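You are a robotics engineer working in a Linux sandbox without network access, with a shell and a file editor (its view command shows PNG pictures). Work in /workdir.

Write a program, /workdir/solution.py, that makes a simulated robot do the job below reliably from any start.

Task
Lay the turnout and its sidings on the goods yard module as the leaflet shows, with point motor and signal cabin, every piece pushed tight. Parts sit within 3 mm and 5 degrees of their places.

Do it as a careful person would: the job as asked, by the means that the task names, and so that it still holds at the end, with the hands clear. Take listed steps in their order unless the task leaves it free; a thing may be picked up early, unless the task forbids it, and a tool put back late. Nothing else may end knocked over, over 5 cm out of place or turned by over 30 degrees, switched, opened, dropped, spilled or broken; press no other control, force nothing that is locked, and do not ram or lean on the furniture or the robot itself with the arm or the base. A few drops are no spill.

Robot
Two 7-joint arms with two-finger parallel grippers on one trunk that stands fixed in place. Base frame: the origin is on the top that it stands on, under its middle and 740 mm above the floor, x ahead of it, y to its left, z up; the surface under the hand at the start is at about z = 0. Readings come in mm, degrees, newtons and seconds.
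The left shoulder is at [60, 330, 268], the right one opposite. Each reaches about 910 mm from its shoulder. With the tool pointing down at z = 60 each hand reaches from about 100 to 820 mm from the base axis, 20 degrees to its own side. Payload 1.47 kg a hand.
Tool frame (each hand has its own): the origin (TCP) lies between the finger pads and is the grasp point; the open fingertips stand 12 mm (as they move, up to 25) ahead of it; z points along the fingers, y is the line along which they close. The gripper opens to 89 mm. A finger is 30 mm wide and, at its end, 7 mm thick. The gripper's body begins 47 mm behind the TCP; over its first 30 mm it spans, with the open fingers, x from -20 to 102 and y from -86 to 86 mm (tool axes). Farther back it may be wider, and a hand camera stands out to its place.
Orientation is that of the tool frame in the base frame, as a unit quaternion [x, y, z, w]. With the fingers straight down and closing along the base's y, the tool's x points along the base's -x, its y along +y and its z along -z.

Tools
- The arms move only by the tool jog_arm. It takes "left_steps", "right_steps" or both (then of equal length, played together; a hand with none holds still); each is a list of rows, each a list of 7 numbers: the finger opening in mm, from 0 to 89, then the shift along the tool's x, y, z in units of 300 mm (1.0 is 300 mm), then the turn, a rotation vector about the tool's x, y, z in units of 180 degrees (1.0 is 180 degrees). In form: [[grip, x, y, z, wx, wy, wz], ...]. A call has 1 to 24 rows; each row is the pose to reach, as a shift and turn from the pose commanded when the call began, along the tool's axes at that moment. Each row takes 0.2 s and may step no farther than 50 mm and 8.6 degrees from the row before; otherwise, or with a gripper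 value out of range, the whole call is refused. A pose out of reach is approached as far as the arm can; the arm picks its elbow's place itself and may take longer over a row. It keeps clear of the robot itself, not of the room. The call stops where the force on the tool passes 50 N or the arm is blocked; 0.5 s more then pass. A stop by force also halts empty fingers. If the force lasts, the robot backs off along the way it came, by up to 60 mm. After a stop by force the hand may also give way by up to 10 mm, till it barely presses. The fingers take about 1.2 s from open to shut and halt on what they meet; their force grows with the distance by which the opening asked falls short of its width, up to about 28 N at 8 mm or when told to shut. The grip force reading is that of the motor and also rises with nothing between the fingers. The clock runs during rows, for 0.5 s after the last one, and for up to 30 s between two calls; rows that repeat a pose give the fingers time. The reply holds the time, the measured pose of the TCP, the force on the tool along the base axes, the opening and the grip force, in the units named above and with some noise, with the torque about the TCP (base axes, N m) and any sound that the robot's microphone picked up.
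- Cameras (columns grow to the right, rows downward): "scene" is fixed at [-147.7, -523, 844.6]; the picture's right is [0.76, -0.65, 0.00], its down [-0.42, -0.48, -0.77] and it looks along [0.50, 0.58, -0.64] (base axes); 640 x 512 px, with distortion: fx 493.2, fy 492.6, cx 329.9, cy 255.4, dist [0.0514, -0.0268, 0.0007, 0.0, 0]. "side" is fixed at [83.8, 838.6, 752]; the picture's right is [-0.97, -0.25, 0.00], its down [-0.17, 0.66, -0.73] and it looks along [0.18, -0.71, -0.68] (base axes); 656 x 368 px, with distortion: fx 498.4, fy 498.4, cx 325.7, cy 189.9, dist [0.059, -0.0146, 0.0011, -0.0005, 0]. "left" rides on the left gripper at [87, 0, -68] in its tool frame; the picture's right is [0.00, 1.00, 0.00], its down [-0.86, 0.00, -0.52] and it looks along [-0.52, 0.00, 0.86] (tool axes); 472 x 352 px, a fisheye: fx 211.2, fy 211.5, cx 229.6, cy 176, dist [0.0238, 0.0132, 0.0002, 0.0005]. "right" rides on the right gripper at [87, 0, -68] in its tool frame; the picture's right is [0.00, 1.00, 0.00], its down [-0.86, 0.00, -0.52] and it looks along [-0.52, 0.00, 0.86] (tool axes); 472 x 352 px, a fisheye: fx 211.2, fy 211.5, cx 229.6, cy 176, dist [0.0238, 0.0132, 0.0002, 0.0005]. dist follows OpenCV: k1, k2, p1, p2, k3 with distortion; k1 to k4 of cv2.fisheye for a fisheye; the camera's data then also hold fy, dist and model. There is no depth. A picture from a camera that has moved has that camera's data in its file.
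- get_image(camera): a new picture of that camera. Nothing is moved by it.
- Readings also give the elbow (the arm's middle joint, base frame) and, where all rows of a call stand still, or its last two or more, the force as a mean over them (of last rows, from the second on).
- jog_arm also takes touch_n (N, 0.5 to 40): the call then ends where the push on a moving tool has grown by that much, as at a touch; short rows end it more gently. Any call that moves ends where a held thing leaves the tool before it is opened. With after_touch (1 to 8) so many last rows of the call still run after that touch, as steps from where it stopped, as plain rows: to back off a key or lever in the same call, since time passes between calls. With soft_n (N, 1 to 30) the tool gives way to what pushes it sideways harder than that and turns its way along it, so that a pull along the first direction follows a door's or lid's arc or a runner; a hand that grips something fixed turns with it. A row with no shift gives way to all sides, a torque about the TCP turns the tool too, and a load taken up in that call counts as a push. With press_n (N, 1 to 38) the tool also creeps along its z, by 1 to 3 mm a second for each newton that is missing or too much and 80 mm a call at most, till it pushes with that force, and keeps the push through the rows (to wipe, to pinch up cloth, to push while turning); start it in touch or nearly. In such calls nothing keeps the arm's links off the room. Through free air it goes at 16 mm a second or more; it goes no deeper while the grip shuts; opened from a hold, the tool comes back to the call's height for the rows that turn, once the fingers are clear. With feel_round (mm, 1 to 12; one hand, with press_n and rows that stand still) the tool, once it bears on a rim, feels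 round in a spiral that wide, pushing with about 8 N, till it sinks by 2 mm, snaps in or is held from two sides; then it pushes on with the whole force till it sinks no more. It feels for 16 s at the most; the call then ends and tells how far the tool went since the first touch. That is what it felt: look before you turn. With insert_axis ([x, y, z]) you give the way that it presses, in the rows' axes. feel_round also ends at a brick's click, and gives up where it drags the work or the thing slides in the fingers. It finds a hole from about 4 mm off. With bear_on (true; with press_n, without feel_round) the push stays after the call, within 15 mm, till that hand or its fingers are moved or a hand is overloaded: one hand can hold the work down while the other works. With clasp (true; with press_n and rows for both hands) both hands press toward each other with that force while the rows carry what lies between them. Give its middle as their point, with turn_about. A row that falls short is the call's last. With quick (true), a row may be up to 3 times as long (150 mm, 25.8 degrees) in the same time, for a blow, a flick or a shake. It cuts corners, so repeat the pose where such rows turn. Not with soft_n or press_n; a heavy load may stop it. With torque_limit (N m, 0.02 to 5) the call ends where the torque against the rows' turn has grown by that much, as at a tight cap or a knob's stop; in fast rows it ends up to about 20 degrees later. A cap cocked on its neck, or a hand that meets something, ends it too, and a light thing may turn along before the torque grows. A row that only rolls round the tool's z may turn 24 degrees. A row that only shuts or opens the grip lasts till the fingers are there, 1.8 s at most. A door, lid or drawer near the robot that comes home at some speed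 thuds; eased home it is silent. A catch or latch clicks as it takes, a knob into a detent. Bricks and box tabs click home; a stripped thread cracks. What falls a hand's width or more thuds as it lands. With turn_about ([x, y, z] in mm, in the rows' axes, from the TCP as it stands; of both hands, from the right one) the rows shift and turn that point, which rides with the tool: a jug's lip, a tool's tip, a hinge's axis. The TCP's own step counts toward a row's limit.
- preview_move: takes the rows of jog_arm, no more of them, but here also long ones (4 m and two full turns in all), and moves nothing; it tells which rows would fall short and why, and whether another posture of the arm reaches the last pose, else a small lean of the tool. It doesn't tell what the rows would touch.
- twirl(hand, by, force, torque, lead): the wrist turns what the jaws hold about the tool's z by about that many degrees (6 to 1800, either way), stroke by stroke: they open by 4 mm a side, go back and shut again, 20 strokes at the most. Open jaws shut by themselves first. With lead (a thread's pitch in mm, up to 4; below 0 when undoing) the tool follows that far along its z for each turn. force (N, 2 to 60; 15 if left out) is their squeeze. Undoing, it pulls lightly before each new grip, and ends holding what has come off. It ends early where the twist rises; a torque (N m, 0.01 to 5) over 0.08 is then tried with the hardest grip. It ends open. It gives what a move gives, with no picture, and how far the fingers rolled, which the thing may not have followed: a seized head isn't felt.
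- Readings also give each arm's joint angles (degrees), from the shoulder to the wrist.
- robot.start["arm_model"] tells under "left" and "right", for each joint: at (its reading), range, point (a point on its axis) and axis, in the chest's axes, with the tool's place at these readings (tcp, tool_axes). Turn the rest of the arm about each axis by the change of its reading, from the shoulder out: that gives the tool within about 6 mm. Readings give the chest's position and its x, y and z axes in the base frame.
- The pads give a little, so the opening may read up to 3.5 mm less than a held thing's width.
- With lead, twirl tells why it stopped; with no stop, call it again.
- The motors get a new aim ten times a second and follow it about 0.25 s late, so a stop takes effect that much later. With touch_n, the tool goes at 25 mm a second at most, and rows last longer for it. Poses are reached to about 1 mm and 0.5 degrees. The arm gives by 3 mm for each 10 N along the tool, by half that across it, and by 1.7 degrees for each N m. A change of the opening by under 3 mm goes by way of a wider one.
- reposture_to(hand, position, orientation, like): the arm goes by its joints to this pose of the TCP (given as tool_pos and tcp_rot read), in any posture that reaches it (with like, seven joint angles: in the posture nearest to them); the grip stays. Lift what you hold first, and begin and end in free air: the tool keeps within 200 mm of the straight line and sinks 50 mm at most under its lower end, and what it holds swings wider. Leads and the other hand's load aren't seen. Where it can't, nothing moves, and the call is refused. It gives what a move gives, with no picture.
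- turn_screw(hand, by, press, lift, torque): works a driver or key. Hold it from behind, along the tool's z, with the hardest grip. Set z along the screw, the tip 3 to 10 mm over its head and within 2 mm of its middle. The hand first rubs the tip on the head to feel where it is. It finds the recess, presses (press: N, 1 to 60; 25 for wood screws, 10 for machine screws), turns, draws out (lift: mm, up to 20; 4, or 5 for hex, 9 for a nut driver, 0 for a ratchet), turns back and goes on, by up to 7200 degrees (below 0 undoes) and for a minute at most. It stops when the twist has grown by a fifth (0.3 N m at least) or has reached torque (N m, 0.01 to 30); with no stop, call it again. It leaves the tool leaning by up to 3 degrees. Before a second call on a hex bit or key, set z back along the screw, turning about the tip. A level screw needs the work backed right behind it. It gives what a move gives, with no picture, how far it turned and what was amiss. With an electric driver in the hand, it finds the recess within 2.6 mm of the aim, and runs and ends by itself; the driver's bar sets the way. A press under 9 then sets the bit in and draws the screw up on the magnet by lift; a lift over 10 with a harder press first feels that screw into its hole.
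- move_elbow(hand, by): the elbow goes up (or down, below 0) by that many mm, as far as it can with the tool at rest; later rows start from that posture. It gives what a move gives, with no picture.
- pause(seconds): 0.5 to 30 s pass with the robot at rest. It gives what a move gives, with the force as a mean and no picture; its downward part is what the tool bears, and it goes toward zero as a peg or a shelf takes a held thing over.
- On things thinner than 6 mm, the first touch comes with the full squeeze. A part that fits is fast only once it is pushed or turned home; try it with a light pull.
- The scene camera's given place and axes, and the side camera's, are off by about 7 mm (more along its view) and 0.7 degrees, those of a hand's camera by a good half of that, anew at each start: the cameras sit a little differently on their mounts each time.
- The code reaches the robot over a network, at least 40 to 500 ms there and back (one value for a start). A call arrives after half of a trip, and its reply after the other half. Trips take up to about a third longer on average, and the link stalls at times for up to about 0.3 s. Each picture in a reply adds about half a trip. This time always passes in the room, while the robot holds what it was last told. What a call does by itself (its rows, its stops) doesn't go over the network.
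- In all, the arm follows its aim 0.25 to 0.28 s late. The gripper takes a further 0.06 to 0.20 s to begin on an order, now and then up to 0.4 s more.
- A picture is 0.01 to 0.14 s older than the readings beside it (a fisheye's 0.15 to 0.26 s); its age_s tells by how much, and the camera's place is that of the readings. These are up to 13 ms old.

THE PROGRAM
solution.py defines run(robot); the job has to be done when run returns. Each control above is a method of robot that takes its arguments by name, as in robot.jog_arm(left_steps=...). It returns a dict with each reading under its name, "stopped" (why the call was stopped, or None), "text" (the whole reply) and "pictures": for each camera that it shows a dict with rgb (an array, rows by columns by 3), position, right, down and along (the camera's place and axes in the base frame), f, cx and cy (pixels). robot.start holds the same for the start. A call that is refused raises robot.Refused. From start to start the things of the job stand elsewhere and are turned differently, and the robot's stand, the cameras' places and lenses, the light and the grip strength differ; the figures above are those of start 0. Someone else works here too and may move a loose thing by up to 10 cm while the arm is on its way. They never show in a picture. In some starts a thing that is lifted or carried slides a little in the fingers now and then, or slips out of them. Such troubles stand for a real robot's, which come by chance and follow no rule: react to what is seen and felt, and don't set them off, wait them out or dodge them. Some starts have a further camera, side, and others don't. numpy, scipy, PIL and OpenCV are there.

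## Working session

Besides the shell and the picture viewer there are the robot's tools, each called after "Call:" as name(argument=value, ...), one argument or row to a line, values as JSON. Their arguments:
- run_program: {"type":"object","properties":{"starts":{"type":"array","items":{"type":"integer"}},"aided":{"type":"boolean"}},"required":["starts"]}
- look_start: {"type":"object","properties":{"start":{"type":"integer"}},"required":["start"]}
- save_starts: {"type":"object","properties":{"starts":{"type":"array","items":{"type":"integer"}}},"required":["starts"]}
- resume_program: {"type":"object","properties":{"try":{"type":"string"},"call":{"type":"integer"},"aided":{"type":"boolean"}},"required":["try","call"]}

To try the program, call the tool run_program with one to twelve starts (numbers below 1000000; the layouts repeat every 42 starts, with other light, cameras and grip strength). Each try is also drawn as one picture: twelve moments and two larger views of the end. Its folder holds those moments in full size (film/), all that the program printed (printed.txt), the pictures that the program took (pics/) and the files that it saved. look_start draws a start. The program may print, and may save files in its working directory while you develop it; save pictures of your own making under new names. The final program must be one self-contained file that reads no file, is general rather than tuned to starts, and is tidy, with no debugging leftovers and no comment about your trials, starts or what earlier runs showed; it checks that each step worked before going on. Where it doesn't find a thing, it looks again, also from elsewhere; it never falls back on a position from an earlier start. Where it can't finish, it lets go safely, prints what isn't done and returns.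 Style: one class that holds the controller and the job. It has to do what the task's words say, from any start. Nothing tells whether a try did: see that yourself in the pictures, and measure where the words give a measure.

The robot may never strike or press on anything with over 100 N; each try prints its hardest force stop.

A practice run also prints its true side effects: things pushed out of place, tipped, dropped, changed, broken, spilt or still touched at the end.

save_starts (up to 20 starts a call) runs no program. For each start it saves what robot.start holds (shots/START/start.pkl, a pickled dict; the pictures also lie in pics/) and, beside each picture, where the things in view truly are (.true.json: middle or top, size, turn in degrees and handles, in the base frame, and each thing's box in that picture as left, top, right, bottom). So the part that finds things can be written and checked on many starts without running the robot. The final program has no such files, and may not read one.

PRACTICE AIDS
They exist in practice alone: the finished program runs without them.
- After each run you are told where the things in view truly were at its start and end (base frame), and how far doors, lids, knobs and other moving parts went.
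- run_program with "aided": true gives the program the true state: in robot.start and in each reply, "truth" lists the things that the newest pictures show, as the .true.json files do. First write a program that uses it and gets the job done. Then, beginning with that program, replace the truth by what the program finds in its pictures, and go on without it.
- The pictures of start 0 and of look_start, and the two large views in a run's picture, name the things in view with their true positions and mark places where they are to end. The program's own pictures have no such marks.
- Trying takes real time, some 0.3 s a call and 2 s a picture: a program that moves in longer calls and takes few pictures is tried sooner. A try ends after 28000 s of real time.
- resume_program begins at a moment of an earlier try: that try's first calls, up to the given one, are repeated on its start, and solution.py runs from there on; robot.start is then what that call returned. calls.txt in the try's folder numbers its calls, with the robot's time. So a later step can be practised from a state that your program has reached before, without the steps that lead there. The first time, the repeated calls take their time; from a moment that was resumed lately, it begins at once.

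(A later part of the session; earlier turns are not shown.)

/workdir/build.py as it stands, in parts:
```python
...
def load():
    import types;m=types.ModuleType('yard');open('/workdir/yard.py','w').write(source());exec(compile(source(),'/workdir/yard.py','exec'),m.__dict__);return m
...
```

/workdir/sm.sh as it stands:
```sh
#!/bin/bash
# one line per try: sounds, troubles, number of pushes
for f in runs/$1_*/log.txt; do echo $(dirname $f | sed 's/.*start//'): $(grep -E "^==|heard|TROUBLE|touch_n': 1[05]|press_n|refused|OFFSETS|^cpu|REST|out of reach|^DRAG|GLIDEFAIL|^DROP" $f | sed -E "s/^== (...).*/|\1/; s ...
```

Call:
run_program(
  starts=[20,21,24,26,28,29,44,45,48,50,58,69],
)

```text
start 20: the program ran to its end; ended at 641 s after 331 calls; force stops 0; side effects: none; picture: runs/034_start20/film.png
truly, at the start (base frame, mm): feeder track section middle [196.0, 576.0, 10.0], turned 20.0 degrees; turnout section middle [309.0, 486.0, 9.0], turned 1.0 degrees; level crossing section middle [242.0, 359.0, 9.0], turned 23.0 degrees; red buffer stop middle [201.0, 268.0, 13.0], turned -23.0 degrees; curved track section middle [340.0, 178.0, 9.0], turned -10.0 degrees; concrete buffer stop middle [159.0, 177.0, 14.0], turned -13.0 degrees; point motor middle [144.0, 435.0, 9.0], turned -80.0 degrees; signal cabin middle [118.0, 555.0, 23.0], turned -12.0 degrees; pier footing middle [365.0, -12.0, 11.0], turned -91.0 degrees; pier footing middle [365.0, -74.0, 11.0], turned -91.0 degrees; stone abutment middle [250.0, -14.0, 31.0], turned 94.0 degrees; girder span middle [297.0, -65.0, 8.0], turned -92.0 degrees; pier footing middle [365.0, -136.0, 11.0], turned -93.0 degrees; pier cap middle [365.0, -199.0, 9.0], turned -87.0 degrees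; grey cleaning caddy middle [187.0, 815.0, 12.0], turned -90.0 degrees; girder span middle [297.0, -193.0, 8.0], turned -92.0 degrees
truly, at the end (base frame, mm): feeder track section middle [456.0, 579.0, 22.0], turned 0.0 degrees; turnout section middle [442.0, 428.0, 21.0], turned 0.0 degrees; level crossing section middle [456.0, 281.0, 21.0], turned 0.0 degrees; red buffer stop middle [456.0, 230.0, 25.0], turned 0.0 degrees; curved track section middle [420.0, 239.0, 21.0], turned 0.0 degrees; concrete buffer stop middle [412.0, 146.0, 26.0], turned 0.0 degrees; point motor middle [482.0, 528.0, 21.0], turned -90.0 degrees; signal cabin middle [408.0, 573.0, 35.0], turned -90.0 degrees; oil bottle middle [437.0, 736.0, 36.0], turned -90.0 degrees; swab tube middle [437.0, 791.0, 43.0], turned -90.0 degrees; rail cleaner bottle middle [437.0, 852.0, 48.0], turned -90.0 degrees; goods yard leaflet middle [642.0, 436.0, 133.0], turned -87.0 degrees; grey cleaning caddy middle [187.0, 815.0, 12.0], turned -90.0 degrees; red polishing cloth middle [477.0, 1021.0, 21.0]
The goods yard is laid.

start 21: the program ran to its end; ended at 864 s after 412 calls; force stops 0; side effects: none; picture: runs/034_start21/film.png
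truly, at the start (base frame, mm): feeder track section middle [247.0, 621.0, 10.0], turned -8.0 degrees; turnout section middle [321.0, 491.0, 9.0], turned -9.0 degrees; level crossing section middle [223.0, 325.0, 9.0], turned -10.0 degrees; red buffer stop middle [232.0, 218.0, 13.0], turned 24.0 degrees; curved track section middle [331.0, 260.0, 9.0], turned 11.0 degrees; concrete buffer stop middle [346.0, 131.0, 14.0], turned -32.0 degrees; point motor middle [171.0, 558.0, 9.0], turned 24.0 degrees; signal cabin middle [168.0, 399.0, 23.0], turned -43.0 degrees; pier footing middle [365.0, -13.0, 11.0], turned -91.0 degrees; stone abutment middle [250.0, -14.0, 31.0], turned 94.0 degrees; pier footing middle [365.0, -74.0, 11.0], turned -91.0 degrees; girder span middle [297.0, -65.0, 8.0], turned -92.0 degrees; pier footing middle [365.0, -137.0, 11.0], turned -93.0 degrees; grey cleaning caddy middle [187.0, 815.0, 12.0], turned -90.0 degrees; pier cap middle [365.0, -199.0, 9.0], turned -87.0 degrees; girder span middle [297.0, -194.0, 8.0], turned -93.0 degrees
truly, at the end (base frame, mm): feeder track section middle [456.0, 579.0, 22.0], turned 0.0 degrees; turnout section middle [442.0, 428.0, 21.0], turned 0.0 degrees; level crossing section middle [456.0, 281.0, 21.0], turned 0.0 degrees; red buffer stop middle [456.0, 230.0, 25.0], turned 0.0 degrees; curved track section middle [420.0, 239.0, 21.0], turned 0.0 degrees; concrete buffer stop middle [411.0, 146.0, 26.0], turned 0.0 degrees; point motor middle [483.0, 528.0, 21.0], turned -90.0 degrees; signal cabin middle [408.0, 572.0, 35.0], turned -91.0 degrees; oil bottle middle [437.0, 736.0, 36.0], turned -90.0 degrees; swab tube middle [437.0, 791.0, 43.0], turned -90.0 degrees; rail cleaner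 bottle middle [437.0, 852.0, 48.0], turned -90.0 degrees; grey cleaning caddy middle [187.0, 815.0, 12.0], turned -90.0 degrees; red polishing cloth middle [478.0, 1020.0, 21.0]; goods yard leaflet middle [649.0, 269.0, 133.0], turned -96.0 degrees
Looking again: the fingers did not close on the concrete buffer stop as expected.
Looking again: the point motor slipped out of the fingers.
The goods yard is laid.

start 24: the program did not end by itself; ended at 541 s after 307 calls; force stops 0; side effects: none; picture: runs/034_start24/film.png
truly, at the start (base frame, mm): feeder track section middle [233.0, 373.0, 10.0], turned 27.0 degrees; turnout section middle [313.0, 322.0, 9.0], turned 0.0 degrees; level crossing section middle [231.0, 286.0, 9.0], turned -7.0 degrees; red buffer stop middle [220.0, 178.0, 13.0], turned 8.0 degrees; curved track section middle [336.0, 99.0, 9.0], turned 27.0 degrees; concrete buffer stop middle [316.0, -32.0, 14.0], turned -13.0 degrees; point motor middle [177.0, 91.0, 9.0], turned 152.0 degrees; signal cabin middle [197.0, 485.0, 23.0], turned 117.0 degrees; oil bottle middle [437.0, 586.0, 36.0], turned -90.0 degrees; swab tube middle [437.0, 641.0, 43.0], turned -90.0 degrees; rail cleaner bottle middle [437.0, 702.0, 48.0], turned -90.0 degrees; grey cleaning caddy middle [187.0, 665.0, 12.0], turned -90.0 degrees; pier footing middle [365.0, -162.0, 11.0], turned -91.0 degrees; stone abutment middle [250.0, -164.0, 31.0], turned 94.0 degrees; goods yard leaflet middle [662.0, 264.0, 133.0], turned -90.0 degrees; pier footing middle [365.0, -224.0, 11.0], turned -91.0 degrees
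truly, at the end (base frame, mm): feeder track section middle [456.0, 429.0, 22.0], turned 0.0 degrees; turnout section middle [442.0, 278.0, 21.0], turned 0.0 degrees; level crossing section middle [456.0, 131.0, 21.0], turned 0.0 degrees; red buffer stop middle [455.0, 80.0, 25.0], turned 0.0 degrees; curved track section middle [420.0, 89.0, 21.0], turned 0.0 degrees; concrete buffer stop middle [411.0, -4.0, 26.0], turned 0.0 degrees; point motor middle [483.0, 378.0, 21.0], turned -90.0 degrees; signal cabin middle [310.0, 404.0, 13.0], turned -62.0 degrees; stone abutment middle [250.0, -164.0, 31.0], turned 94.0 degrees; girder span middle [297.0, -215.0, 8.0], turned -92.0 degrees; pier footing middle [365.0, -162.0, 11.0], turned -91.0 degrees; pier footing middle [365.0, -224.0, 11.0], turned -91.0 degrees; pier footing middle [365.0, -286.0, 11.0], turned -93.0 degrees; girder span middle [297.0, -343.0, 8.0], turned -92.0 degrees; pier cap middle [365.0, -349.0, 9.0], turned -87.0 degrees; track deck middle [242.0, -407.0, 8.0], turned -90.0 degrees
Looking again: the signal cabin slipped out of the fingers.

start 26: the program ran to its end; ended at 570 s after 310 calls; force stops 0; side effects: none; picture: runs/034_start26/film.png
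truly, at the start (base frame, mm): feeder track section middle [163.0, 489.0, 10.0], turned 16.0 degrees; turnout section middle [302.0, 374.0, 9.0], turned 0.0 degrees; level crossing section middle [349.0, 203.0, 9.0], turned 23.0 degrees; red buffer stop middle [221.0, 164.0, 13.0], turned -3.0 degrees; curved track section middle [330.0, 74.0, 9.0], turned 22.0 degrees; concrete buffer stop middle [204.0, 35.0, 14.0], turned 33.0 degrees; point motor middle [215.0, 404.0, 9.0], turned 142.0 degrees; signal cabin middle [149.0, 170.0, 23.0], turned 48.0 degrees; oil bottle middle [437.0, 636.0, 36.0], turned -90.0 degrees; swab tube middle [437.0, 691.0, 43.0], turned -90.0 degrees; goods yard leaflet middle [649.0, 211.0, 133.0], turned -97.0 degrees; pier footing middle [365.0, -112.0, 11.0], turned -91.0 degrees; rail cleaner bottle middle [437.0, 752.0, 48.0], turned -90.0 degrees; pier footing middle [365.0, -174.0, 11.0], turned -91.0 degrees; stone abutment middle [250.0, -114.0, 31.0], turned 94.0 degrees; girder span middle [297.0, -165.0, 8.0], turned -92.0 degrees
truly, at the end (base frame, mm): feeder track section middle [456.0, 479.0, 22.0], turned 0.0 degrees; turnout section middle [442.0, 328.0, 21.0], turned 0.0 degrees; level crossing section middle [455.0, 181.0, 21.0], turned 0.0 degrees; red buffer stop middle [455.0, 130.0, 25.0], turned 0.0 degrees; curved track section middle [420.0, 139.0, 21.0], turned 0.0 degrees; concrete buffer stop middle [411.0, 46.0, 26.0], turned 0.0 degrees; point motor middle [483.0, 428.0, 21.0], turned -90.0 degrees; signal cabin middle [408.0, 473.0, 35.0], turned -90.0 degrees; oil bottle middle [437.0, 636.0, 36.0], turned -90.0 degrees; goods yard leaflet middle [649.0, 211.0, 133.0], turned -97.0 degrees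; swab tube middle [437.0, 691.0, 43.0], turned -90.0 degrees; rail cleaner bottle middle [437.0, 752.0, 48.0], turned -90.0 degrees; grey cleaning caddy middle [187.0, 715.0, 12.0], turned -90.0 degrees; track deck middle [242.0, -357.0, 8.0], turned -90.0 degrees; girder span middle [297.0, -421.0, 8.0], turned -92.0 degrees
The goods yard is laid.

start 28: the program ran to its end; ended at 652 s after 330 calls; force stops 0; side effects: none; picture: runs/034_start28/film.png
truly, at the start (base frame, mm): feeder track section middle [129.0, 610.0, 10.0], turned 1.0 degrees; turnout section middle [326.0, 571.0, 9.0], turned 9.0 degrees; level crossing section middle [203.0, 437.0, 9.0], turned -10.0 degrees; red buffer stop middle [262.0, 263.0, 13.0], turned -9.0 degrees; curved track section middle [346.0, 330.0, 9.0], turned -4.0 degrees; concrete buffer stop middle [175.0, 283.0, 14.0], turned 18.0 degrees; point motor middle [188.0, 624.0, 9.0], turned -46.0 degrees; signal cabin middle [174.0, 517.0, 23.0], turned 164.0 degrees; pier footing middle [365.0, 26.0, 11.0], turned -91.0 degrees; pier footing middle [365.0, 87.0, 11.0], turned -91.0 degrees; pier footing middle [365.0, -37.0, 11.0], turned -93.0 degrees; stone abutment middle [250.0, 86.0, 31.0], turned 94.0 degrees; girder span middle [297.0, 35.0, 8.0], turned -92.0 degrees; pier cap middle [365.0, -99.0, 9.0], turned -87.0 degrees; girder span middle [297.0, -94.0, 8.0], turned -93.0 degrees; grey cleaning caddy middle [187.0, 915.0, 12.0], turned -90.0 degrees
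truly, at the end (base frame, mm): feeder track section middle [456.0, 679.0, 22.0], turned 0.0 degrees; turnout section middle [442.0, 528.0, 21.0], turned 0.0 degrees; level crossing section middle [456.0, 381.0, 21.0], turned 0.0 degrees; red buffer stop middle [456.0, 330.0, 25.0], turned 0.0 degrees; curved track section middle [420.0, 339.0, 21.0], turned 0.0 degrees; concrete buffer stop middle [412.0, 246.0, 26.0], turned 0.0 degrees; point motor middle [483.0, 628.0, 21.0], turned -90.0 degrees; signal cabin middle [408.0, 673.0, 35.0], turned -90.0 degrees; goods yard leaflet middle [639.0, 459.0, 133.0], turned -81.0 degrees; oil bottle middle [437.0, 836.0, 36.0], turned -90.0 degrees; swab tube middle [437.0, 891.0, 43.0], turned -90.0 degrees; rail cleaner bottle middle [437.0, 952.0, 48.0], turned -90.0 degrees; grey cleaning caddy middle [187.0, 915.0, 12.0], turned -90.0 degrees
The goods yard is laid.

start 29: the program ran to its end; ended at 612 s after 311 calls; force stops 0; side effects: none; picture: runs/034_start29/film.png
truly, at the start (base frame, mm): feeder track section middle [264.0, 390.0, 10.0], turned -15.0 degrees; turnout section middle [330.0, 322.0, 9.0], turned 0.0 degrees; level crossing section middle [218.0, 162.0, 9.0], turned -20.0 degrees; red buffer stop middle [258.0, -10.0, 13.0], turned 10.0 degrees; curved track section middle [348.0, 73.0, 9.0], turned -7.0 degrees; concrete buffer stop middle [235.0, -96.0, 14.0], turned -10.0 degrees; point motor middle [263.0, 292.0, 9.0], turned -58.0 degrees; signal cabin middle [183.0, 239.0, 23.0], turned 97.0 degrees; oil bottle middle [437.0, 536.0, 36.0], turned -90.0 degrees; swab tube middle [437.0, 591.0, 43.0], turned -90.0 degrees; rail cleaner bottle middle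 [437.0, 652.0, 48.0], turned -90.0 degrees; goods yard leaflet middle [645.0, 186.0, 133.0], turned -93.0 degrees; grey cleaning caddy middle [187.0, 615.0, 12.0], turned -90.0 degrees; pier footing middle [365.0, -213.0, 11.0], turned -91.0 degrees; stone abutment middle [250.0, -214.0, 31.0], turned 94.0 degrees
truly, at the end (base frame, mm): feeder track section middle [456.0, 379.0, 22.0], turned 0.0 degrees; turnout section middle [442.0, 228.0, 21.0], turned 0.0 degrees; level crossing section middle [456.0, 81.0, 21.0], turned 0.0 degrees; red buffer stop middle [456.0, 30.0, 25.0], turned 0.0 degrees; curved track section middle [420.0, 39.0, 21.0], turned 0.0 degrees; concrete buffer stop middle [412.0, -54.0, 26.0], turned 0.0 degrees; point motor middle [483.0, 328.0, 21.0], turned -90.0 degrees; signal cabin middle [408.0, 373.0, 35.0], turned -90.0 degrees; oil bottle middle [437.0, 536.0, 36.0], turned -90.0 degrees; swab tube middle [437.0, 591.0, 43.0], turned -90.0 degrees; rail cleaner bottle middle [437.0, 652.0, 48.0], turned -90.0 degrees; grey cleaning caddy middle [187.0, 615.0, 12.0], turned -90.0 degrees; goods yard leaflet middle [645.0, 186.0, 133.0], turned -93.0 degrees; red polishing cloth middle [478.0, 820.0, 21.0]; track deck middle [242.0, -457.0, 8.0], turned -90.0 degrees; girder span middle [297.0, -394.0, 8.0], turned -93.0 degrees
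The goods yard is laid.

start 44: the program ran to its end; ended at 638 s after 312 calls; force stops 1, the hardest at 54 N; side effects: none; picture: runs/034_start44/film.png
truly, at the start (base frame, mm): feeder track section middle [209.0, 311.0, 10.0], turned -4.0 degrees; turnout section middle [289.0, 190.0, 9.0], turned 3.0 degrees; level crossing section middle [226.0, 145.0, 9.0], turned 1.0 degrees; red buffer stop middle [225.0, 61.0, 13.0], turned 11.0 degrees; curved track section middle [281.0, -63.0, 9.0], turned -14.0 degrees; concrete buffer stop middle [124.0, -68.0, 14.0], turned 8.0 degrees; point motor middle [164.0, 167.0, 9.0], turned 91.0 degrees; signal cabin middle [274.0, 379.0, 23.0], turned -55.0 degrees; swab tube middle [387.0, 541.0, 43.0], turned -90.0 degrees; oil bottle middle [387.0, 486.0, 36.0], turned -90.0 degrees; goods yard leaflet middle [603.0, 188.0, 133.0], turned -94.0 degrees; rail cleaner bottle middle [387.0, 602.0, 48.0], turned -90.0 degrees; red polishing cloth middle [428.0, 770.0, 21.0]; grey cleaning caddy middle [137.0, 565.0, 12.0], turned -90.0 degrees; pier footing middle [315.0, -263.0, 11.0], turned -91.0 degrees
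truly, at the end (base frame, mm): feeder track section middle [406.0, 329.0, 22.0], turned 0.0 degrees; turnout section middle [393.0, 178.0, 21.0], turned 0.0 degrees; level crossing section middle [406.0, 31.0, 21.0], turned 0.0 degrees; red buffer stop middle [406.0, -20.0, 25.0], turned 0.0 degrees; curved track section middle [371.0, -11.0, 21.0], turned 0.0 degrees; concrete buffer stop middle [363.0, -104.0, 26.0], turned 0.0 degrees; point motor middle [433.0, 278.0, 21.0], turned -90.0 degrees; signal cabin middle [358.0, 322.0, 35.0], turned -90.0 degrees; oil bottle middle [387.0, 486.0, 36.0], turned -90.0 degrees; swab tube middle [387.0, 541.0, 43.0], turned -90.0 degrees; rail cleaner bottle middle [387.0, 602.0, 48.0], turned -90.0 degrees; goods yard leaflet middle [603.0, 188.0, 133.0], turned -94.0 degrees; grey cleaning caddy middle [137.0, 565.0, 12.0], turned -90.0 degrees; red polishing cloth middle [428.0, 770.0, 21.0]; girder span middle [247.0, -444.0, 8.0], turned -93.0 degrees; stone abutment middle [200.0, -264.0, 31.0], turned 94.0 degrees
The goods yard is laid.

start 45: the program ran to its end; ended at 683 s after 332 calls; force stops 0; side effects: none; picture: runs/034_start45/film.png
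truly, at the start (base frame, mm): feeder track section middle [126.0, 498.0, 10.0], turned -27.0 degrees; turnout section middle [323.0, 453.0, 9.0], turned 5.0 degrees; level crossing section middle [215.0, 332.0, 9.0], turned -13.0 degrees; red buffer stop middle [250.0, 208.0, 13.0], turned 13.0 degrees; curved track section middle [315.0, 211.0, 9.0], turned -8.0 degrees; concrete buffer stop middle [146.0, 249.0, 14.0], turned -7.0 degrees; point motor middle [227.0, 420.0, 9.0], turned -163.0 degrees; signal cabin middle [196.0, 212.0, 23.0], turned -74.0 degrees; pier footing middle [365.0, -13.0, 11.0], turned -91.0 degrees; pier footing middle [365.0, -74.0, 11.0], turned -91.0 degrees; pier footing middle [365.0, -137.0, 11.0], turned -93.0 degrees; viaduct leaflet middle [684.0, -257.0, 133.0], turned -90.0 degrees; grey cleaning caddy middle [187.0, 815.0, 12.0], turned -90.0 degrees; girder span middle [297.0, -65.0, 8.0], turned -92.0 degrees; pier cap middle [365.0, -199.0, 9.0], turned -87.0 degrees; stone abutment middle [250.0, -14.0, 31.0], turned 94.0 degrees
truly, at the end (base frame, mm): feeder track section middle [456.0, 579.0, 22.0], turned 0.0 degrees; turnout section middle [442.0, 428.0, 21.0], turned 0.0 degrees; level crossing section middle [455.0, 281.0, 21.0], turned 0.0 degrees; red buffer stop middle [455.0, 230.0, 25.0], turned 0.0 degrees; curved track section middle [420.0, 239.0, 21.0], turned 0.0 degrees; concrete buffer stop middle [411.0, 146.0, 26.0], turned 0.0 degrees; point motor middle [483.0, 528.0, 21.0], turned -90.0 degrees; signal cabin middle [408.0, 572.0, 35.0], turned -90.0 degrees; goods yard leaflet middle [647.0, 355.0, 133.0], turned -86.0 degrees; oil bottle middle [437.0, 736.0, 36.0], turned -90.0 degrees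; swab tube middle [437.0, 791.0, 43.0], turned -90.0 degrees; rail cleaner bottle middle [437.0, 852.0, 48.0], turned -90.0 degrees; grey cleaning caddy middle [187.0, 815.0, 12.0], turned -90.0 degrees
The goods yard is laid.

start 48: the program ran to its end; ended at 758 s after 364 calls; force stops 0; side effects: none; picture: runs/034_start48/film.png
truly, at the start (base frame, mm): feeder track section middle [228.0, 601.0, 10.0], turned 25.0 degrees; turnout section middle [339.0, 448.0, 9.0], turned 0.0 degrees; level crossing section middle [250.0, 363.0, 9.0], turned 6.0 degrees; red buffer stop middle [273.0, 230.0, 13.0], turned -35.0 degrees; curved track section middle [357.0, 185.0, 9.0], turned 7.0 degrees; concrete buffer stop middle [158.0, 258.0, 14.0], turned 23.0 degrees; point motor middle [154.0, 533.0, 9.0], turned 113.0 degrees; signal cabin middle [171.0, 443.0, 23.0], turned 27.0 degrees; pier footing middle [365.0, -12.0, 11.0], turned -91.0 degrees; pier footing middle [365.0, -74.0, 11.0], turned -91.0 degrees; grey cleaning caddy middle [187.0, 815.0, 12.0], turned -90.0 degrees; stone abutment middle [250.0, -14.0, 31.0], turned 94.0 degrees; pier footing middle [365.0, -136.0, 11.0], turned -93.0 degrees; girder span middle [297.0, -65.0, 8.0], turned -92.0 degrees; pier cap middle [365.0, -199.0, 9.0], turned -87.0 degrees; girder span middle [297.0, -193.0, 8.0], turned -92.0 degrees
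truly, at the end (base frame, mm): feeder track section middle [456.0, 579.0, 22.0], turned 0.0 degrees; turnout section middle [442.0, 428.0, 21.0], turned 0.0 degrees; level crossing section middle [456.0, 281.0, 21.0], turned 0.0 degrees; red buffer stop middle [456.0, 230.0, 25.0], turned 0.0 degrees; curved track section middle [421.0, 239.0, 21.0], turned 0.0 degrees; concrete buffer stop middle [413.0, 146.0, 26.0], turned 0.0 degrees; point motor middle [482.0, 528.0, 21.0], turned -90.0 degrees; signal cabin middle [408.0, 573.0, 35.0], turned -90.0 degrees; oil bottle middle [437.0, 736.0, 36.0], turned -90.0 degrees; swab tube middle [437.0, 791.0, 43.0], turned -90.0 degrees; rail cleaner bottle middle [437.0, 852.0, 48.0], turned -90.0 degrees; grey cleaning caddy middle [187.0, 815.0, 12.0], turned -90.0 degrees; goods yard leaflet middle [641.0, 355.0, 133.0], turned -91.0 degrees; red polishing cloth middle [477.0, 1021.0, 21.0]
Looking again: the feeder slipped out of the fingers.
The goods yard is laid.

start 50: the program ran to its end; ended at 784 s after 311 calls; force stops 1, the hardest at 50 N; side effects: none; picture: runs/034_start50/film.png
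truly, at the start (base frame, mm): feeder track section middle [196.0, 614.0, 10.0], turned 11.0 degrees; turnout section middle [338.0, 545.0, 9.0], turned -4.0 degrees; level crossing section middle [266.0, 465.0, 9.0], turned 6.0 degrees; red buffer stop middle [193.0, 390.0, 13.0], turned -20.0 degrees; curved track section middle [342.0, 287.0, 9.0], turned 16.0 degrees; concrete buffer stop middle [226.0, 233.0, 14.0], turned 12.0 degrees; point motor middle [106.0, 579.0, 9.0], turned -149.0 degrees; signal cabin middle [181.0, 503.0, 23.0], turned -32.0 degrees; viaduct leaflet middle [684.0, -157.0, 133.0], turned -90.0 degrees; pier footing middle [365.0, 26.0, 11.0], turned -91.0 degrees; pier footing middle [365.0, -37.0, 11.0], turned -93.0 degrees; pier footing middle [365.0, 87.0, 11.0], turned -91.0 degrees; pier cap middle [365.0, -99.0, 9.0], turned -87.0 degrees; girder span middle [297.0, 35.0, 8.0], turned -92.0 degrees; girder span middle [297.0, -94.0, 8.0], turned -93.0 degrees; stone abutment middle [250.0, 86.0, 31.0], turned 94.0 degrees
truly, at the end (base frame, mm): feeder track section middle [456.0, 679.0, 22.0], turned 0.0 degrees; turnout section middle [442.0, 528.0, 21.0], turned 0.0 degrees; level crossing section middle [456.0, 381.0, 21.0], turned 0.0 degrees; red buffer stop middle [456.0, 330.0, 25.0], turned 0.0 degrees; curved track section middle [420.0, 339.0, 21.0], turned 0.0 degrees; concrete buffer stop middle [411.0, 246.0, 26.0], turned 0.0 degrees; point motor middle [483.0, 628.0, 21.0], turned -90.0 degrees; signal cabin middle [408.0, 672.0, 35.0], turned -90.0 degrees; oil bottle middle [437.0, 836.0, 36.0], turned -90.0 degrees; swab tube middle [437.0, 891.0, 43.0], turned -90.0 degrees; rail cleaner bottle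 middle [437.0, 952.0, 48.0], turned -90.0 degrees; goods yard leaflet middle [633.0, 470.0, 133.0], turned -93.0 degrees; grey cleaning caddy middle [187.0, 915.0, 12.0], turned -90.0 degrees; red polishing cloth middle [478.0, 1120.0, 21.0]
The goods yard is laid.

start 58: the program ran to its end; ended at 871 s after 440 calls; force stops 0; side effects: none; picture: runs/034_start58/film.png
truly, at the start (base frame, mm): feeder track section middle [132.0, 631.0, 10.0], turned -21.0 degrees; turnout section middle [336.0, 580.0, 9.0], turned -7.0 degrees; level crossing section middle [234.0, 436.0, 9.0], turned -29.0 degrees; red buffer stop middle [203.0, 359.0, 13.0], turned -8.0 degrees; curved track section middle [313.0, 363.0, 9.0], turned -13.0 degrees; concrete buffer stop middle [189.0, 265.0, 14.0], turned -15.0 degrees; point motor middle [158.0, 488.0, 9.0], turned -147.0 degrees; signal cabin middle [233.0, 612.0, 23.0], turned 53.0 degrees; pier footing middle [365.0, 87.0, 11.0], turned -91.0 degrees; pier footing middle [365.0, 26.0, 11.0], turned -91.0 degrees; stone abutment middle [250.0, 86.0, 31.0], turned 94.0 degrees; girder span middle [297.0, 35.0, 8.0], turned -92.0 degrees; pier footing middle [365.0, -37.0, 11.0], turned -93.0 degrees; pier cap middle [365.0, -99.0, 9.0], turned -87.0 degrees; girder span middle [297.0, -94.0, 8.0], turned -93.0 degrees; grey cleaning caddy middle [187.0, 915.0, 12.0], turned -90.0 degrees
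truly, at the end (base frame, mm): feeder track section middle [456.0, 679.0, 22.0], turned 0.0 degrees; turnout section middle [442.0, 528.0, 21.0], turned 0.0 degrees; level crossing section middle [456.0, 381.0, 21.0], turned 0.0 degrees; red buffer stop middle [456.0, 330.0, 25.0], turned 0.0 degrees; curved track section middle [420.0, 339.0, 21.0], turned 0.0 degrees; concrete buffer stop middle [412.0, 246.0, 26.0], turned 0.0 degrees; point motor middle [483.0, 628.0, 21.0], turned -90.0 degrees; signal cabin middle [408.0, 672.0, 35.0], turned -90.0 degrees; goods yard leaflet middle [651.0, 449.0, 133.0], turned -98.0 degrees; oil bottle middle [437.0, 836.0, 36.0], turned -90.0 degrees; swab tube middle [437.0, 891.0, 43.0], turned -90.0 degrees; rail cleaner bottle middle [437.0, 952.0, 48.0], turned -90.0 degrees; grey cleaning caddy middle [187.0, 915.0, 12.0], turned -90.0 degrees
Looking again: a part has been moved.
Looking again: the curve slipped out of the fingers.
Looking again: the signal cabin did not snap into its place.
The goods yard is laid.

start 69: the program ran to its end; ended at 829 s after 373 calls; force stops 0; side effects: none; picture: runs/034_start69/film.png
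truly, at the start (base frame, mm): feeder track section middle [234.0, 422.0, 10.0], turned 24.0 degrees; turnout section middle [336.0, 437.0, 9.0], turned 5.0 degrees; level crossing section middle [210.0, 255.0, 9.0], turned -16.0 degrees; red buffer stop middle [262.0, 124.0, 13.0], turned -16.0 degrees; curved track section middle [340.0, 183.0, 9.0], turned 4.0 degrees; concrete buffer stop middle [253.0, 8.0, 14.0], turned 5.0 degrees; point motor middle [181.0, 526.0, 9.0], turned -152.0 degrees; signal cabin middle [205.0, 324.0, 23.0], turned -177.0 degrees; grey cleaning caddy middle [187.0, 715.0, 12.0], turned -90.0 degrees; goods yard leaflet middle [639.0, 229.0, 133.0], turned -83.0 degrees; pier footing middle [365.0, -113.0, 11.0], turned -91.0 degrees; swab tube middle [437.0, 691.0, 43.0], turned -90.0 degrees; rail cleaner bottle middle [437.0, 752.0, 48.0], turned -90.0 degrees; pier footing middle [365.0, -174.0, 11.0], turned -91.0 degrees; oil bottle middle [437.0, 636.0, 36.0], turned -90.0 degrees; stone abutment middle [250.0, -114.0, 31.0], turned 94.0 degrees
truly, at the end (base frame, mm): feeder track section middle [456.0, 479.0, 22.0], turned 0.0 degrees; turnout section middle [442.0, 328.0, 21.0], turned 0.0 degrees; level crossing section middle [456.0, 181.0, 21.0], turned 0.0 degrees; red buffer stop middle [456.0, 130.0, 25.0], turned 0.0 degrees; curved track section middle [420.0, 139.0, 21.0], turned 0.0 degrees; concrete buffer stop middle [412.0, 46.0, 26.0], turned 0.0 degrees; point motor middle [483.0, 428.0, 21.0], turned -90.0 degrees; signal cabin middle [408.0, 473.0, 35.0], turned -90.0 degrees; goods yard leaflet middle [639.0, 229.0, 133.0], turned -83.0 degrees; oil bottle middle [437.0, 636.0, 36.0], turned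 -90.0 degrees; swab tube middle [437.0, 691.0, 43.0], turned -90.0 degrees; rail cleaner bottle middle [437.0, 752.0, 48.0], turned -90.0 degrees; grey cleaning caddy middle [187.0, 715.0, 12.0], turned -90.0 degrees; track deck middle [242.0, -357.0, 8.0], turned -90.0 degrees; girder span middle [297.0, -421.0, 8.0], turned -92.0 degrees
Looking again: the turnout slipped out of the fingers.
The goods yard is laid.
```

```bash
cd /workdir; ./sm.sh 034; ls -la runs/034_start24; tail -20 runs/034_start24/printed.txt; tail -12 runs/034_start24/log.txt | cut -c1-220; tail -3 runs/034_start24/calls.txt | cut -c1-200
```

```text
20: |fee s |tur s |lev s |red s |cur s |con s |poi r s |sig x s |ins OFFSETS [0.2 0.2 0.4] [0.1 0.2 0. ] [0.1 0. 0.2] [0.5 0.3 0.1] cpu 167 413
21: |fee s |tur s |lev s |red s |cur x s |con T(fingers did not close on the) |con r s |poi T(point motor slipped out of t) |poi r r s |sig s |ins OFFSETS [0.4 0.3 0.2] [0.6 0. 0. ] [0.4 0.3 0. ] [0.3 0.2 0.7] cpu 205 519
24: |fee s |tur s |lev s |red s |cur s |con s |poi s |sig T(signal cabin slipped out of )
26: |fee s |tur s |lev s |red s |cur x s |con s |poi s |sig s |ins OFFSETS [0.4 0.2 0.3] [0.6 0.1 0.1] [0.6 0.1 0.1] [0.2 0. 0.2] cpu 120 402
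28: |fee s |tur s |lev s |red s |cur s |con r s |poi s |sig s |ins OFFSETS [0.1 0.3 0.1] [0.4 0.5 0.2] [0.2 0.1 0.1] [0.2 0.2 0.4] cpu 182 411
29: |fee s |tur s |lev s |red s |cur x s |con s |poi GLIDEFAIL REF s |sig x s |ins OFFSETS [0.7 0.2 0.1] [0.4 0.4 0.3] [0.6 0.3 0.2] [0. 0.1 0.7] cpu 145 407
44: |fee s |tur s |lev s |red s |cur s |con s |poi x s |sig s |ins OFFSETS [0.3 0. 0.2] [0.4 0.6 0.3] [0.7 0.1 0.2] [0.4 0. 0.4] cpu 248 410
45: |fee s |tur s |lev s |red s |cur x s |con r s |poi s |sig s |ins OFFSETS [0.5 0.5 0.2] [0.4 0.5 0.4] [0.1 0.2 0. ] [0.1 0.2 0.3] cpu 169 411
48: |fee T(feeder slipped out of the fi) |fee r s |tur s |lev s |red s |cur s |con r s |poi s |sig s |ins OFFSETS [0.7 0.2 0.2] [0.7 0.3 0.1] [0.4 0.1 0.2] [0.3 0. 0.1] cpu 330 416
50: |fee s |tur s |lev s |red s |cur x s |con s |poi s |sig s |ins OFFSETS [0.4 0.1 0.2] [0.7 0.4 0.2] [0.4 0. 0.1] [0.2 0. 0.3] cpu 170 409
58: |fee s |tur T(a part has been moved) |tur r s |lev s |red s |cur T(curve slipped out of the fin) |cur r s |con s |poi x s |sig x FEEL GLIDEFAIL T(signal cabin did not s in) |sig r s |ins OFFSETS [0.3 0. 0.4] [0.3 0.5 0.1] [0.1 0.1 0.1] [0.1 0. 0. ] cpu 212 510
69: |fee s |tur T(turnout slipped out of the f) |tur r s |lev s |red s |cur s |con s |poi r s |sig s |ins OFFSETS [0. 0. 0.5] [0. 0.7 0.2] [0.1 0.4 0.2] [0.3 0. 0.3] cpu 727 415
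total 1608
drwxr-xr-x  4 agent agent    4096 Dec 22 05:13 .
drwxr-xr-x 90 agent agent    4096 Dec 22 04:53 ..
-rw-r--r--  1 agent agent    6222 Jan  1  1970 calls.txt
drwxr-xr-x  2 agent agent    4096 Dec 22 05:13 film
-rw-r--r--  1 agent agent 1502590 Jan  1  1970 film.png
-rw-r--r--  1 agent agent   26666 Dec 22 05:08 log.txt
drwxr-xr-x  2 agent agent    4096 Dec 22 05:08 pics
-rw-r--r--  1 agent agent      60 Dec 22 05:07 printed.txt
-rw-r--r--  1 agent agent   78878 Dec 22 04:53 solution.py
Looking again: the signal cabin slipped out of the fingers.
TROUBLE the signal cabin slipped out of the fingers
   jog 515  [363.8, 414.0, 63.3] [-0.2 -0.3 -0.1] [   6   16  -40  134   36   73 -126] F [0.3, 0.1, -0.7] o 23.4 
   jog 516  [363.8, 414.3, 130.7] [-0.2  0.   0.7] [   8    4  -42  133   28   79 -116] F [0.2, 0.5, 0.1] o 23.4 
   jog 518  [364.1, 414.4, 130.6] [0.1 0.1 0.6] [   8    4  -42  133   28   79 -117] F [0.3, 0.1, -0.2] o 88.8 
   jog 519  [364.3, 414.3, 153.6] [0.3 0.  0.6] [   8    1  -42  132   26   81 -113] F [0.5, -0.2, -0.4] o 88.8 
   rep 523  [252.4, 640.4, 188.3] 2.0 [-54 -24  -1 149  -8  46  40] F [0.3, 0.1, 0.4] o 88.8 
   rep 526  [251.9, 509.9, 188.4] 0.0 [-38 -48   1 164  -9  58  57] F [0.0, -0.6, -1.0] o 88.8 
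   rep 529  [252.2, 380.4, 188.8] 0.0 [ -5 -62   1 168  -9  74  89] F [0.3, -0.2, -0.4] o 88.8 
   rep 531  [252.2, 249.5, 188.6] 3.0 [ 28 -51   3 162  -6  74 122] F [-0.4, 0.3, -0.2] o 88.8 
   rep 535  [251.9, 120.3, 189.1] 3.0 [ 49 -28   3 149  -5  67 143] F [-1.0, 1.2, -0.2] o 88.8 
   rep 537  [251.2, -9.6, 188.3] 4.0 [ 59  -6   4 129  -4  66 155] F [-0.3, -0.2, 0.0] o 88.8 
   rep 540  [252.5, -139.6, 188.8] 2.0 [ 93  18 -28 101   5  72 155] F [1.1, 0.0, 0.9] o 88.8 
305 539.9 s reposture_to
306 540.9 s pause
307 541.0 s get_image
```

```bash
cd /workdir; for s in 44 50; do echo "--- $s"; grep -m1 -B7 -A3 "stops so far" runs/034_start$s/log.txt | sed -E 's/ +/ /g' | cut -c1-330; done; echo --- 58; grep -B16 "did not snap" runs/034_start58/log.txt | sed -E 's/\[ *-?[0-9]+( +-?[0-9]+){6}\]//; s/ +/ /g' | cut -c1-300
```

```text
--- 44
 jog 522 [159.9, 166.4, 41.2] [-1. -0.1 -0.3] [ 51 -26 -2 176 16 40 37] F [-0.1, 0.2, 0.5] o 41.9 
 jog 526 [263.8, 173.5, 44.6] [-0.9 0.4 0.2] [ 51 -18 -20 170 0 29 -31] F [0.0, -0.2, 0.2] o 41.9 
 jog 530 [365.9, 216.0, 69.1] [ 0.4 -0.3 0.3] [ 51 -15 -35 163 -18 24 -93] F [-0.4, -0.3, 0.8] o 41.9 
 jog 533 [437.4, 278.6, 64.9] [-0.4 0.4 -0.1] [ 55 -6 -51 158 -27 11 -151] F [-0.6, 0.5, -0.3] o 41.9 
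 jog 534 [437.5, 278.4, 63.7] [-0.3 0.2 0.2] [ 55 -5 -51 158 -26 11 -151] F [0.3, 0.2, 1.0] o 41.9 
 jog 536 {'touch_n': 3} [437.5, 279.5, 50.7] [-0.3 1.3 0.2] [ 58 -1 -53 159 -17 7 -158] F [-0.8, -0.1, -0.7] o 41.9 
 jog 538 {'touch_n': 10} [437.3, 277.9, 45.9] [-0.5 -0.3 11.4] [ 59 1 -52 159 -11 6 -162] F [-2.7, 1.4, 2.7] o 41.9 ["stopped in row 7 lies on the row's line, as far along as the tool got"]
 jog 542 {'press_n': 15} [438.3, 277.9, 39.0] [ 0.5 -0.3 -6.9] [ 58 3 -48 159 2 5 -172] F [-7.6, 1.7, 8.1] o 41.9 ['the left tool went since the first touch: [0.9, 0.2, -3.3]', 'heard: snap', 'stops so far: 1, the hardest at 54 N', 'stopped in row 2 (left hand): the force on the tool passed its limit at 54 N (the readings are fr
 jog 543 [438.4, 277.8, 38.9] [ 0.1 -0.1 -0.1] [ 58 4 -49 159 1 5 -172] F [0.0, 0.6, 0.3] o 51.1 ['stops so far: 1, the hardest at 54 N']
 jog 545 [437.7, 279.1, 98.5] [-0.6 1.2 -0.5] [ 56 -16 -52 156 -36 23 -146] F [0.4, -0.3, 0.6] o 51.1 ['stops so far: 1, the hardest at 54 N']
 pau 546 [438.1, 279.1, 98.6] [ 56 -16 -52 156 -35 23 -146] F [0.2, 0.6, 0.5] o 51.1 ['stops so far: 1, the hardest at 54 N']
--- 50
 rep 5 [68.5, 730.3, 331.8] 23.0 [-86 -15 -2 116 -1 80 92] F [1.1, -0.4, 0.0] o 88.9 ['stops so far: 1, the hardest at 50 N', 'stopped (right hand): the force on the tool passed its limit at 50 N (the readings are from after the stop); the commanded pose is now the measured on']
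 jog 6 [68.2, 730.4, 331.8] [-0.1 0.1 -0.1] [-86 -15 -2 116 -1 80 92] F [-0.2, 0.3, 0.0] o 88.9 ['stops so far: 1, the hardest at 50 N']
 rep 8 [289.1, 646.5, 218.0] 0.0 [-51 -20 0 141 -8 52 44] F [-0.4, 0.3, -0.2] o 88.9 ['stops so far: 1, the hardest at 50 N']
 pau 10 [289.0, 646.5, 218.0] [-51 -20 0 141 -8 52 44] F [0.7, 0.6, 0.5] o 88.9 ['stops so far: 1, the hardest at 50 N']
--- 58
 jog 693 {'touch_n': 4} [168.9, 552.4, 41.0] [ 0.1 -0.6 0.3] F [0.6, 1.8, 0.2] o 58.3 
 jog 694 [168.9, 552.6, 41.2] [ 0.1 -0.4 0.5] F [-0.5, -0.2, 0.0] o 43.6 
 jog 696 [168.9, 552.8, 52.7] [ 0.1 -0.2 -0.6] F [0.5, 0.6, 0.0] o 43.6 
 jog 700 [283.6, 634.6, 53.4] [0.8 0.3 0.2] F [-0.8, -0.2, -0.8] o 43.6 
 jog 705 [407.0, 672.8, 75.3] [-0.6 0.3 0.1] F [-0.3, -0.7, 0.0] o 43.0 
 jog 706 {'touch_n': 3} [406.6, 672.8, 73.3] [-1. 0.3 11.1] F [-1.1, 0.8, -0.1] o 43.0 ["stopped in row 3 lies on the row's line, as far along as the tool got"]
 jog 709 {'touch_n': 10} [407.3, 673.0, 68.3] [-0.3 0.5 22.1] F [-0.7, 0.2, 0.5] o 43.0 ["stopped in row 10 lies on the row's line, as far along as the tool got"]
 jog 726 {'press_n': 15} [406.1, 673.2, 67.8] [-1.5 0.7 -0.5] F [0.5, -1.6, 7.5] o 43.0 ['the left tool went since the first touch: [-0.6, 0.7, -0.6]']
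 jog 727 [406.8, 674.0, 67.7] [0.7 0.8 2.4] F [-2.4, -1.5, 13.7] o 43.0 
 jog 729 [405.2, 616.6, 68.8] [-2.4 -0.9 -6.4] F [0.0, -0.2, -0.7] o 43.0 
GLIDEFAIL
 rep 730 [407.3, 617.5, 75.6] 1.0 F [0.0, -0.2, 0.1] o 43.0 
 jog 732 {'touch_n': 3} [408.1, 617.6, 68.2] [ 0.5 0.1 19. ] F [0.8, -0.8, 0.5] o 43.0 ["stopped in row 9 lies on the row's line, as far along as the tool got"]
 jog 734 [408.0, 617.6, 68.1] [ 0.4 0.1 -0.1] F [0.3, 0.7, 0.0] o 58.0 
 jog 735 [406.7, 617.4, 128.1] [-0.9 -0.1 -0.1] F [0.1, -0.1, -0.1] o 58.0 
 fit sig [69] q2.31 s6254 d [-15.3 1.4 0. ] [ 0. 0. -2.6]
TROUBLE the signal cabin did not snap into its place
```

```bash
cd /workdir; ls runs/034_start50/film runs/034_start24/pics | head -30; ls runs/034_start24/pics | tail -4; head -4 runs/034_start50/calls.txt; head -3 runs/034_start50/log.txt | cut -c1-600; cat runs/034_start24/pics/$(ls runs/034_start24/pics | grep json | tail -1) | head -c 700; free -m; nproc
```

```text
runs/034_start24/pics:
000_left.json
000_left.png
000_right.json
000_right.png
000_scene.json
000_scene.png
000_side.json
000_side.png
006_left.json
006_left.png
010_left.json
010_left.png
013_left.json
013_left.png
017_left.json
017_left.png
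020_left.json
020_left.png
024_left.json
024_left.png
027_left.json
027_left.png
031_left.json
031_left.png
035_left.json
035_left.png
038_left.json
038_left.png
042_left.json
345_left.json
345_left.png
348_left.json
348_left.png
1 4.9 s reposture_to
2 6.2 s jog_arm
3 8.3 s reposture_to
4 9.7 s pause
   rep 5  [68.5, 730.3, 331.8] 23.0 [-86 -15  -2 116  -1  80  92] F [1.1, -0.4, 0.0] o 88.9 ['stops so far: 1, the hardest at 50 N', 'stopped (right hand): the force on the tool passed its limit at 50 N (the readings are from after the stop); the commanded pose is now the measured on']
   jog 6  [68.2, 730.4, 331.8] [-0.1  0.1 -0.1] [-86 -15  -2 116  -1  80  92] F [-0.2, 0.3, 0.0] o 88.9 ['stops so far: 1, the hardest at 50 N']
   rep 8  [289.1, 646.5, 218.0] 0.0 [-51 -20   0 141  -8  52  44] F [-0.4, 0.3, -0.2] o 88.9 ['stops so far: 1, the hardest at 50 N']
{"position": [252.4, -65.3, 271.1], "right": [1.0, 0.002, 0.002], "down": [0.0011, -0.9325, 0.3611], "along": [0.0026, -0.3611, -0.9325], "f": 211.2, "cx": 229.6, "cy": 176.0, "fy": 211.5, "dist": [0.0238, 0.0132, 0.0002, 0.0005], "model": "fisheye", "age_s": 0.24}               total        used        free      shared  buff/cache   available
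Mem:            3987         363        3344          13         505        3623
Swap:              0           0           0
2
```

Call:
look_start(
  start=50,
)

```text
clock: 0.0
left_tool_pos: [68.3, 730.3, 331.9]
left_tcp_rot: [0.0, 1.0, 0.0, 0.0]
left_wrist_force: [-0.8, 0.4, -1.2]
left_torque: [-0.01, -0.01, -0.02]
left_opening: 88.9
left_grasp_force: 0.2
left_joint angles: [-86.1, -15.3, -2.4, 115.7, -0.6, 79.5, 91.8]
left_elbow: [57.2, 304.6, 566.1]
right_tool_pos: [520.0, 5.1, 274.0]
right_tcp_rot: [0.0, 1.0, 0.0, 0.0]
right_wrist_force: [-0.3, 0.6, 0.9]
right_torque: [0.02, 0.0, 0.0]
right_opening: 88.6
right_grasp_force: 0.1
right_joint angles: [19.3, 19.3, 20.5, 85.8, -6.9, 76.1, -139.5]
right_elbow: [188.6, -265.0, 527.8]
chest position: [0.1, 0.2, 267.9]
chest axes: [[1.0, 0.0, 0.0], [0.0, 1.0, 0.0], [0.0, 0.0, 1.0]]
pictures: runs/035_start50/pics/000_scene.png, runs/035_start50/pics/000_right.png, runs/035_start50/pics/000_left.png, runs/035_start50/pics/000_side.png
```

View /workdir/runs/034_start50/film.png

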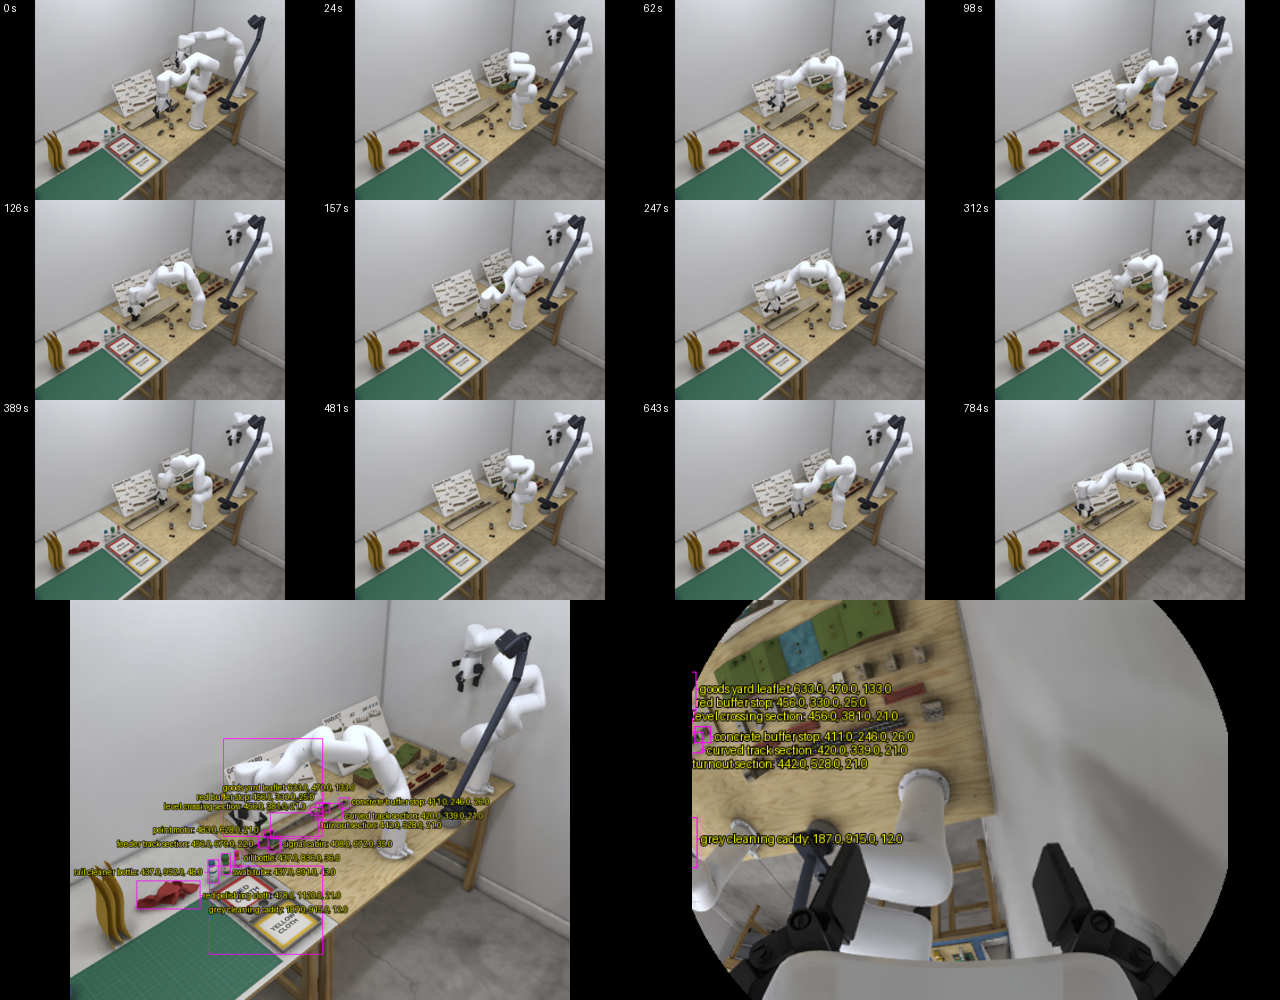

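```bash
cd /workdir; python - <<'EOF'
import pickle,glob,numpy as np
for f in sorted(glob.glob('shots/*/start.pkl'),key=lambda f:int(f.split('/')[1])):
    s=pickle.load(open(f,'rb'));print(f.split('/')[1],np.round(s['right_tool_pos']).astype(int).tolist(),np.round(s['right_joint angles']).astype(int).tolist(),'L',np.round(s['left_tool_pos']).astype(int).tolist())
print(s['arm_model']['right']['range'])
EOF
grep -h -m1 "^   rep" runs/03[34]_*/log.txt | cut -c1-45 | tr '\n' ';'
```

```text
0 [550, -330, 337] [110, -47, -75, 93, -46, 99, -147] L [442, 469, 337]
1 [389, 42, 326] [44, 4, 5, 97, 0, 80, -131] L [68, 730, 349]
2 [462, 22, 305] [34, 11, 8, 91, -2, 78, -138] L [441, 478, 253]
3 [456, 76, 281] [32, 18, 16, 85, -5, 77, -131] L [68, 730, 335]
4 [388, 54, 306] [45, 5, 5, 98, 0, 77, -130] L [186, 710, 349]
5 [388, 56, 301] [45, 5, 5, 99, 0, 76, -130] L [68, 730, 349]
6 [462, 22, 280] [33, 11, 9, 95, -2, 74, -138] L [68, 730, 337]
7 [533, 1, 274] [18, 21, 22, 83, -8, 77, -140] L [392, 446, 336]
8 [506, 16, 242] [24, 18, 17, 92, -6, 70, -138] L [68, 730, 349]
9 [461, 37, 256] [37, 14, 6, 96, -2, 71, -136] L [348, 538, 349]
10 [512, -11, 305] [16, 16, 23, 85, -6, 80, -140] L [312, 405, 246]
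11 [462, 17, 302] [30, 10, 12, 92, -2, 78, -138] L [294, 456, 256]
12 [463, 5, 314] [29, 9, 12, 92, -2, 79, -139] L [348, 538, 349]
13 [388, 51, 320] [46, 5, 4, 96, 0, 79, -130] L [365, 443, 346]
14 [389, -49, 299] [37, -9, 3, 115, 0, 74, -140] L [490, 403, 244]
15 [456, 81, 278] [42, 19, 5, 85, -2, 76, -133] L [68, 730, 307]
16 [462, 32, 286] [34, 12, 9, 92, -2, 76, -137] L [68, 731, 340]
17 [388, 54, 302] [45, 5, 5, 99, 0, 76, -130] L [68, 730, 349]
18 [463, 3, 311] [30, 9, 10, 93, -2, 79, -139] L [396, 459, 321]
19 [463, 2, 276] [29, 9, 11, 99, -2, 73, -139] L [68, 730, 349]
20 [458, 71, 244] [42, 18, 4, 92, -1, 71, -134] L [68, 730, 349]
21 [390, 34, 301] [43, 2, 4, 102, 0, 75, -132] L [68, 730, 321]
22 [506, 17, 252] [24, 18, 16, 90, -5, 72, -139] L [428, 472, 305]
23 [389, 43, 287] [43, 4, 5, 103, 0, 73, -131] L [435, 469, 248]
24 [384, 75, 341] [48, 8, 4, 88, 0, 83, -128] L [331, 508, 349]
25 [457, 74, 258] [42, 18, 5, 89, -2, 73, -134] L [427, 478, 276]
26 [462, 28, 299] [35, 12, 8, 91, -2, 78, -137] L [380, 516, 299]
27 [463, 2, 264] [27, 9, 13, 100, -2, 71, -139] L [441, 477, 281]
28 [389, 46, 335] [45, 4, 4, 94, 0, 81, -131] L [68, 730, 317]
29 [385, 69, 323] [47, 7, 4, 93, -1, 80, -129] L [390, 477, 334]
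[[-175.0, 175.0], [-116.0, 118.0], [-175.0, 175.0], [-3.0, 181.0], [-175.0, 175.0], [-95.0, 178.0], [-175.0, 175.0]]
   rep 5  [293.5, 455.7, 255.5] 28.0 [-60 -48;   rep 5  [348.5, 537.7, 348.9] 28.0 [-52 -24;   rep 5  [68.4, 730.3, 307.5] 28.0 [-87 -15 ;   rep 5  [68.1, 730.2, 349.1] 27.0 [-87 -15 ;   rep 5  [68.5, 730.4, 349.1] 28.0 [-87 -15 ;   rep 5  [427.4, 477.3, 275.8] 27.0 [-66 -21;   rep 5  [68.3, 730.2, 348.9] 28.0 [-87 -15 ;   rep 5  [68.2, 730.3, 320.7] 27.0 [-87 -15 ;   rep 5  [331.3, 508.4, 349.1] 28.0 [-44 -30;   rep 5  [380.5, 515.6, 299.4] 27.0 [-47 -22;   rep 5  [68.3, 730.3, 317.2] 28.0 [-87 -15 ;   rep 5  [389.8, 476.8, 333.6] 27.0 [-36 -23;   rep 5  [386.8, 510.7, 285.6] 28.0 [-63 -24;   rep 5  [68.5, 730.4, 331.6] 27.0 [-86 -15 ;   rep 5  [68.3, 730.4, 269.7] 28.0 [-87 -15 ;   rep 5  [68.5, 730.3, 331.8] 23.0 [-86 -15 ;   rep 5  [68.3, 730.5, 329.8] 28.0 [-87 -15 ;   rep 5  [186.2, 710.1, 284.2] 28.0 [-71 -15;
```

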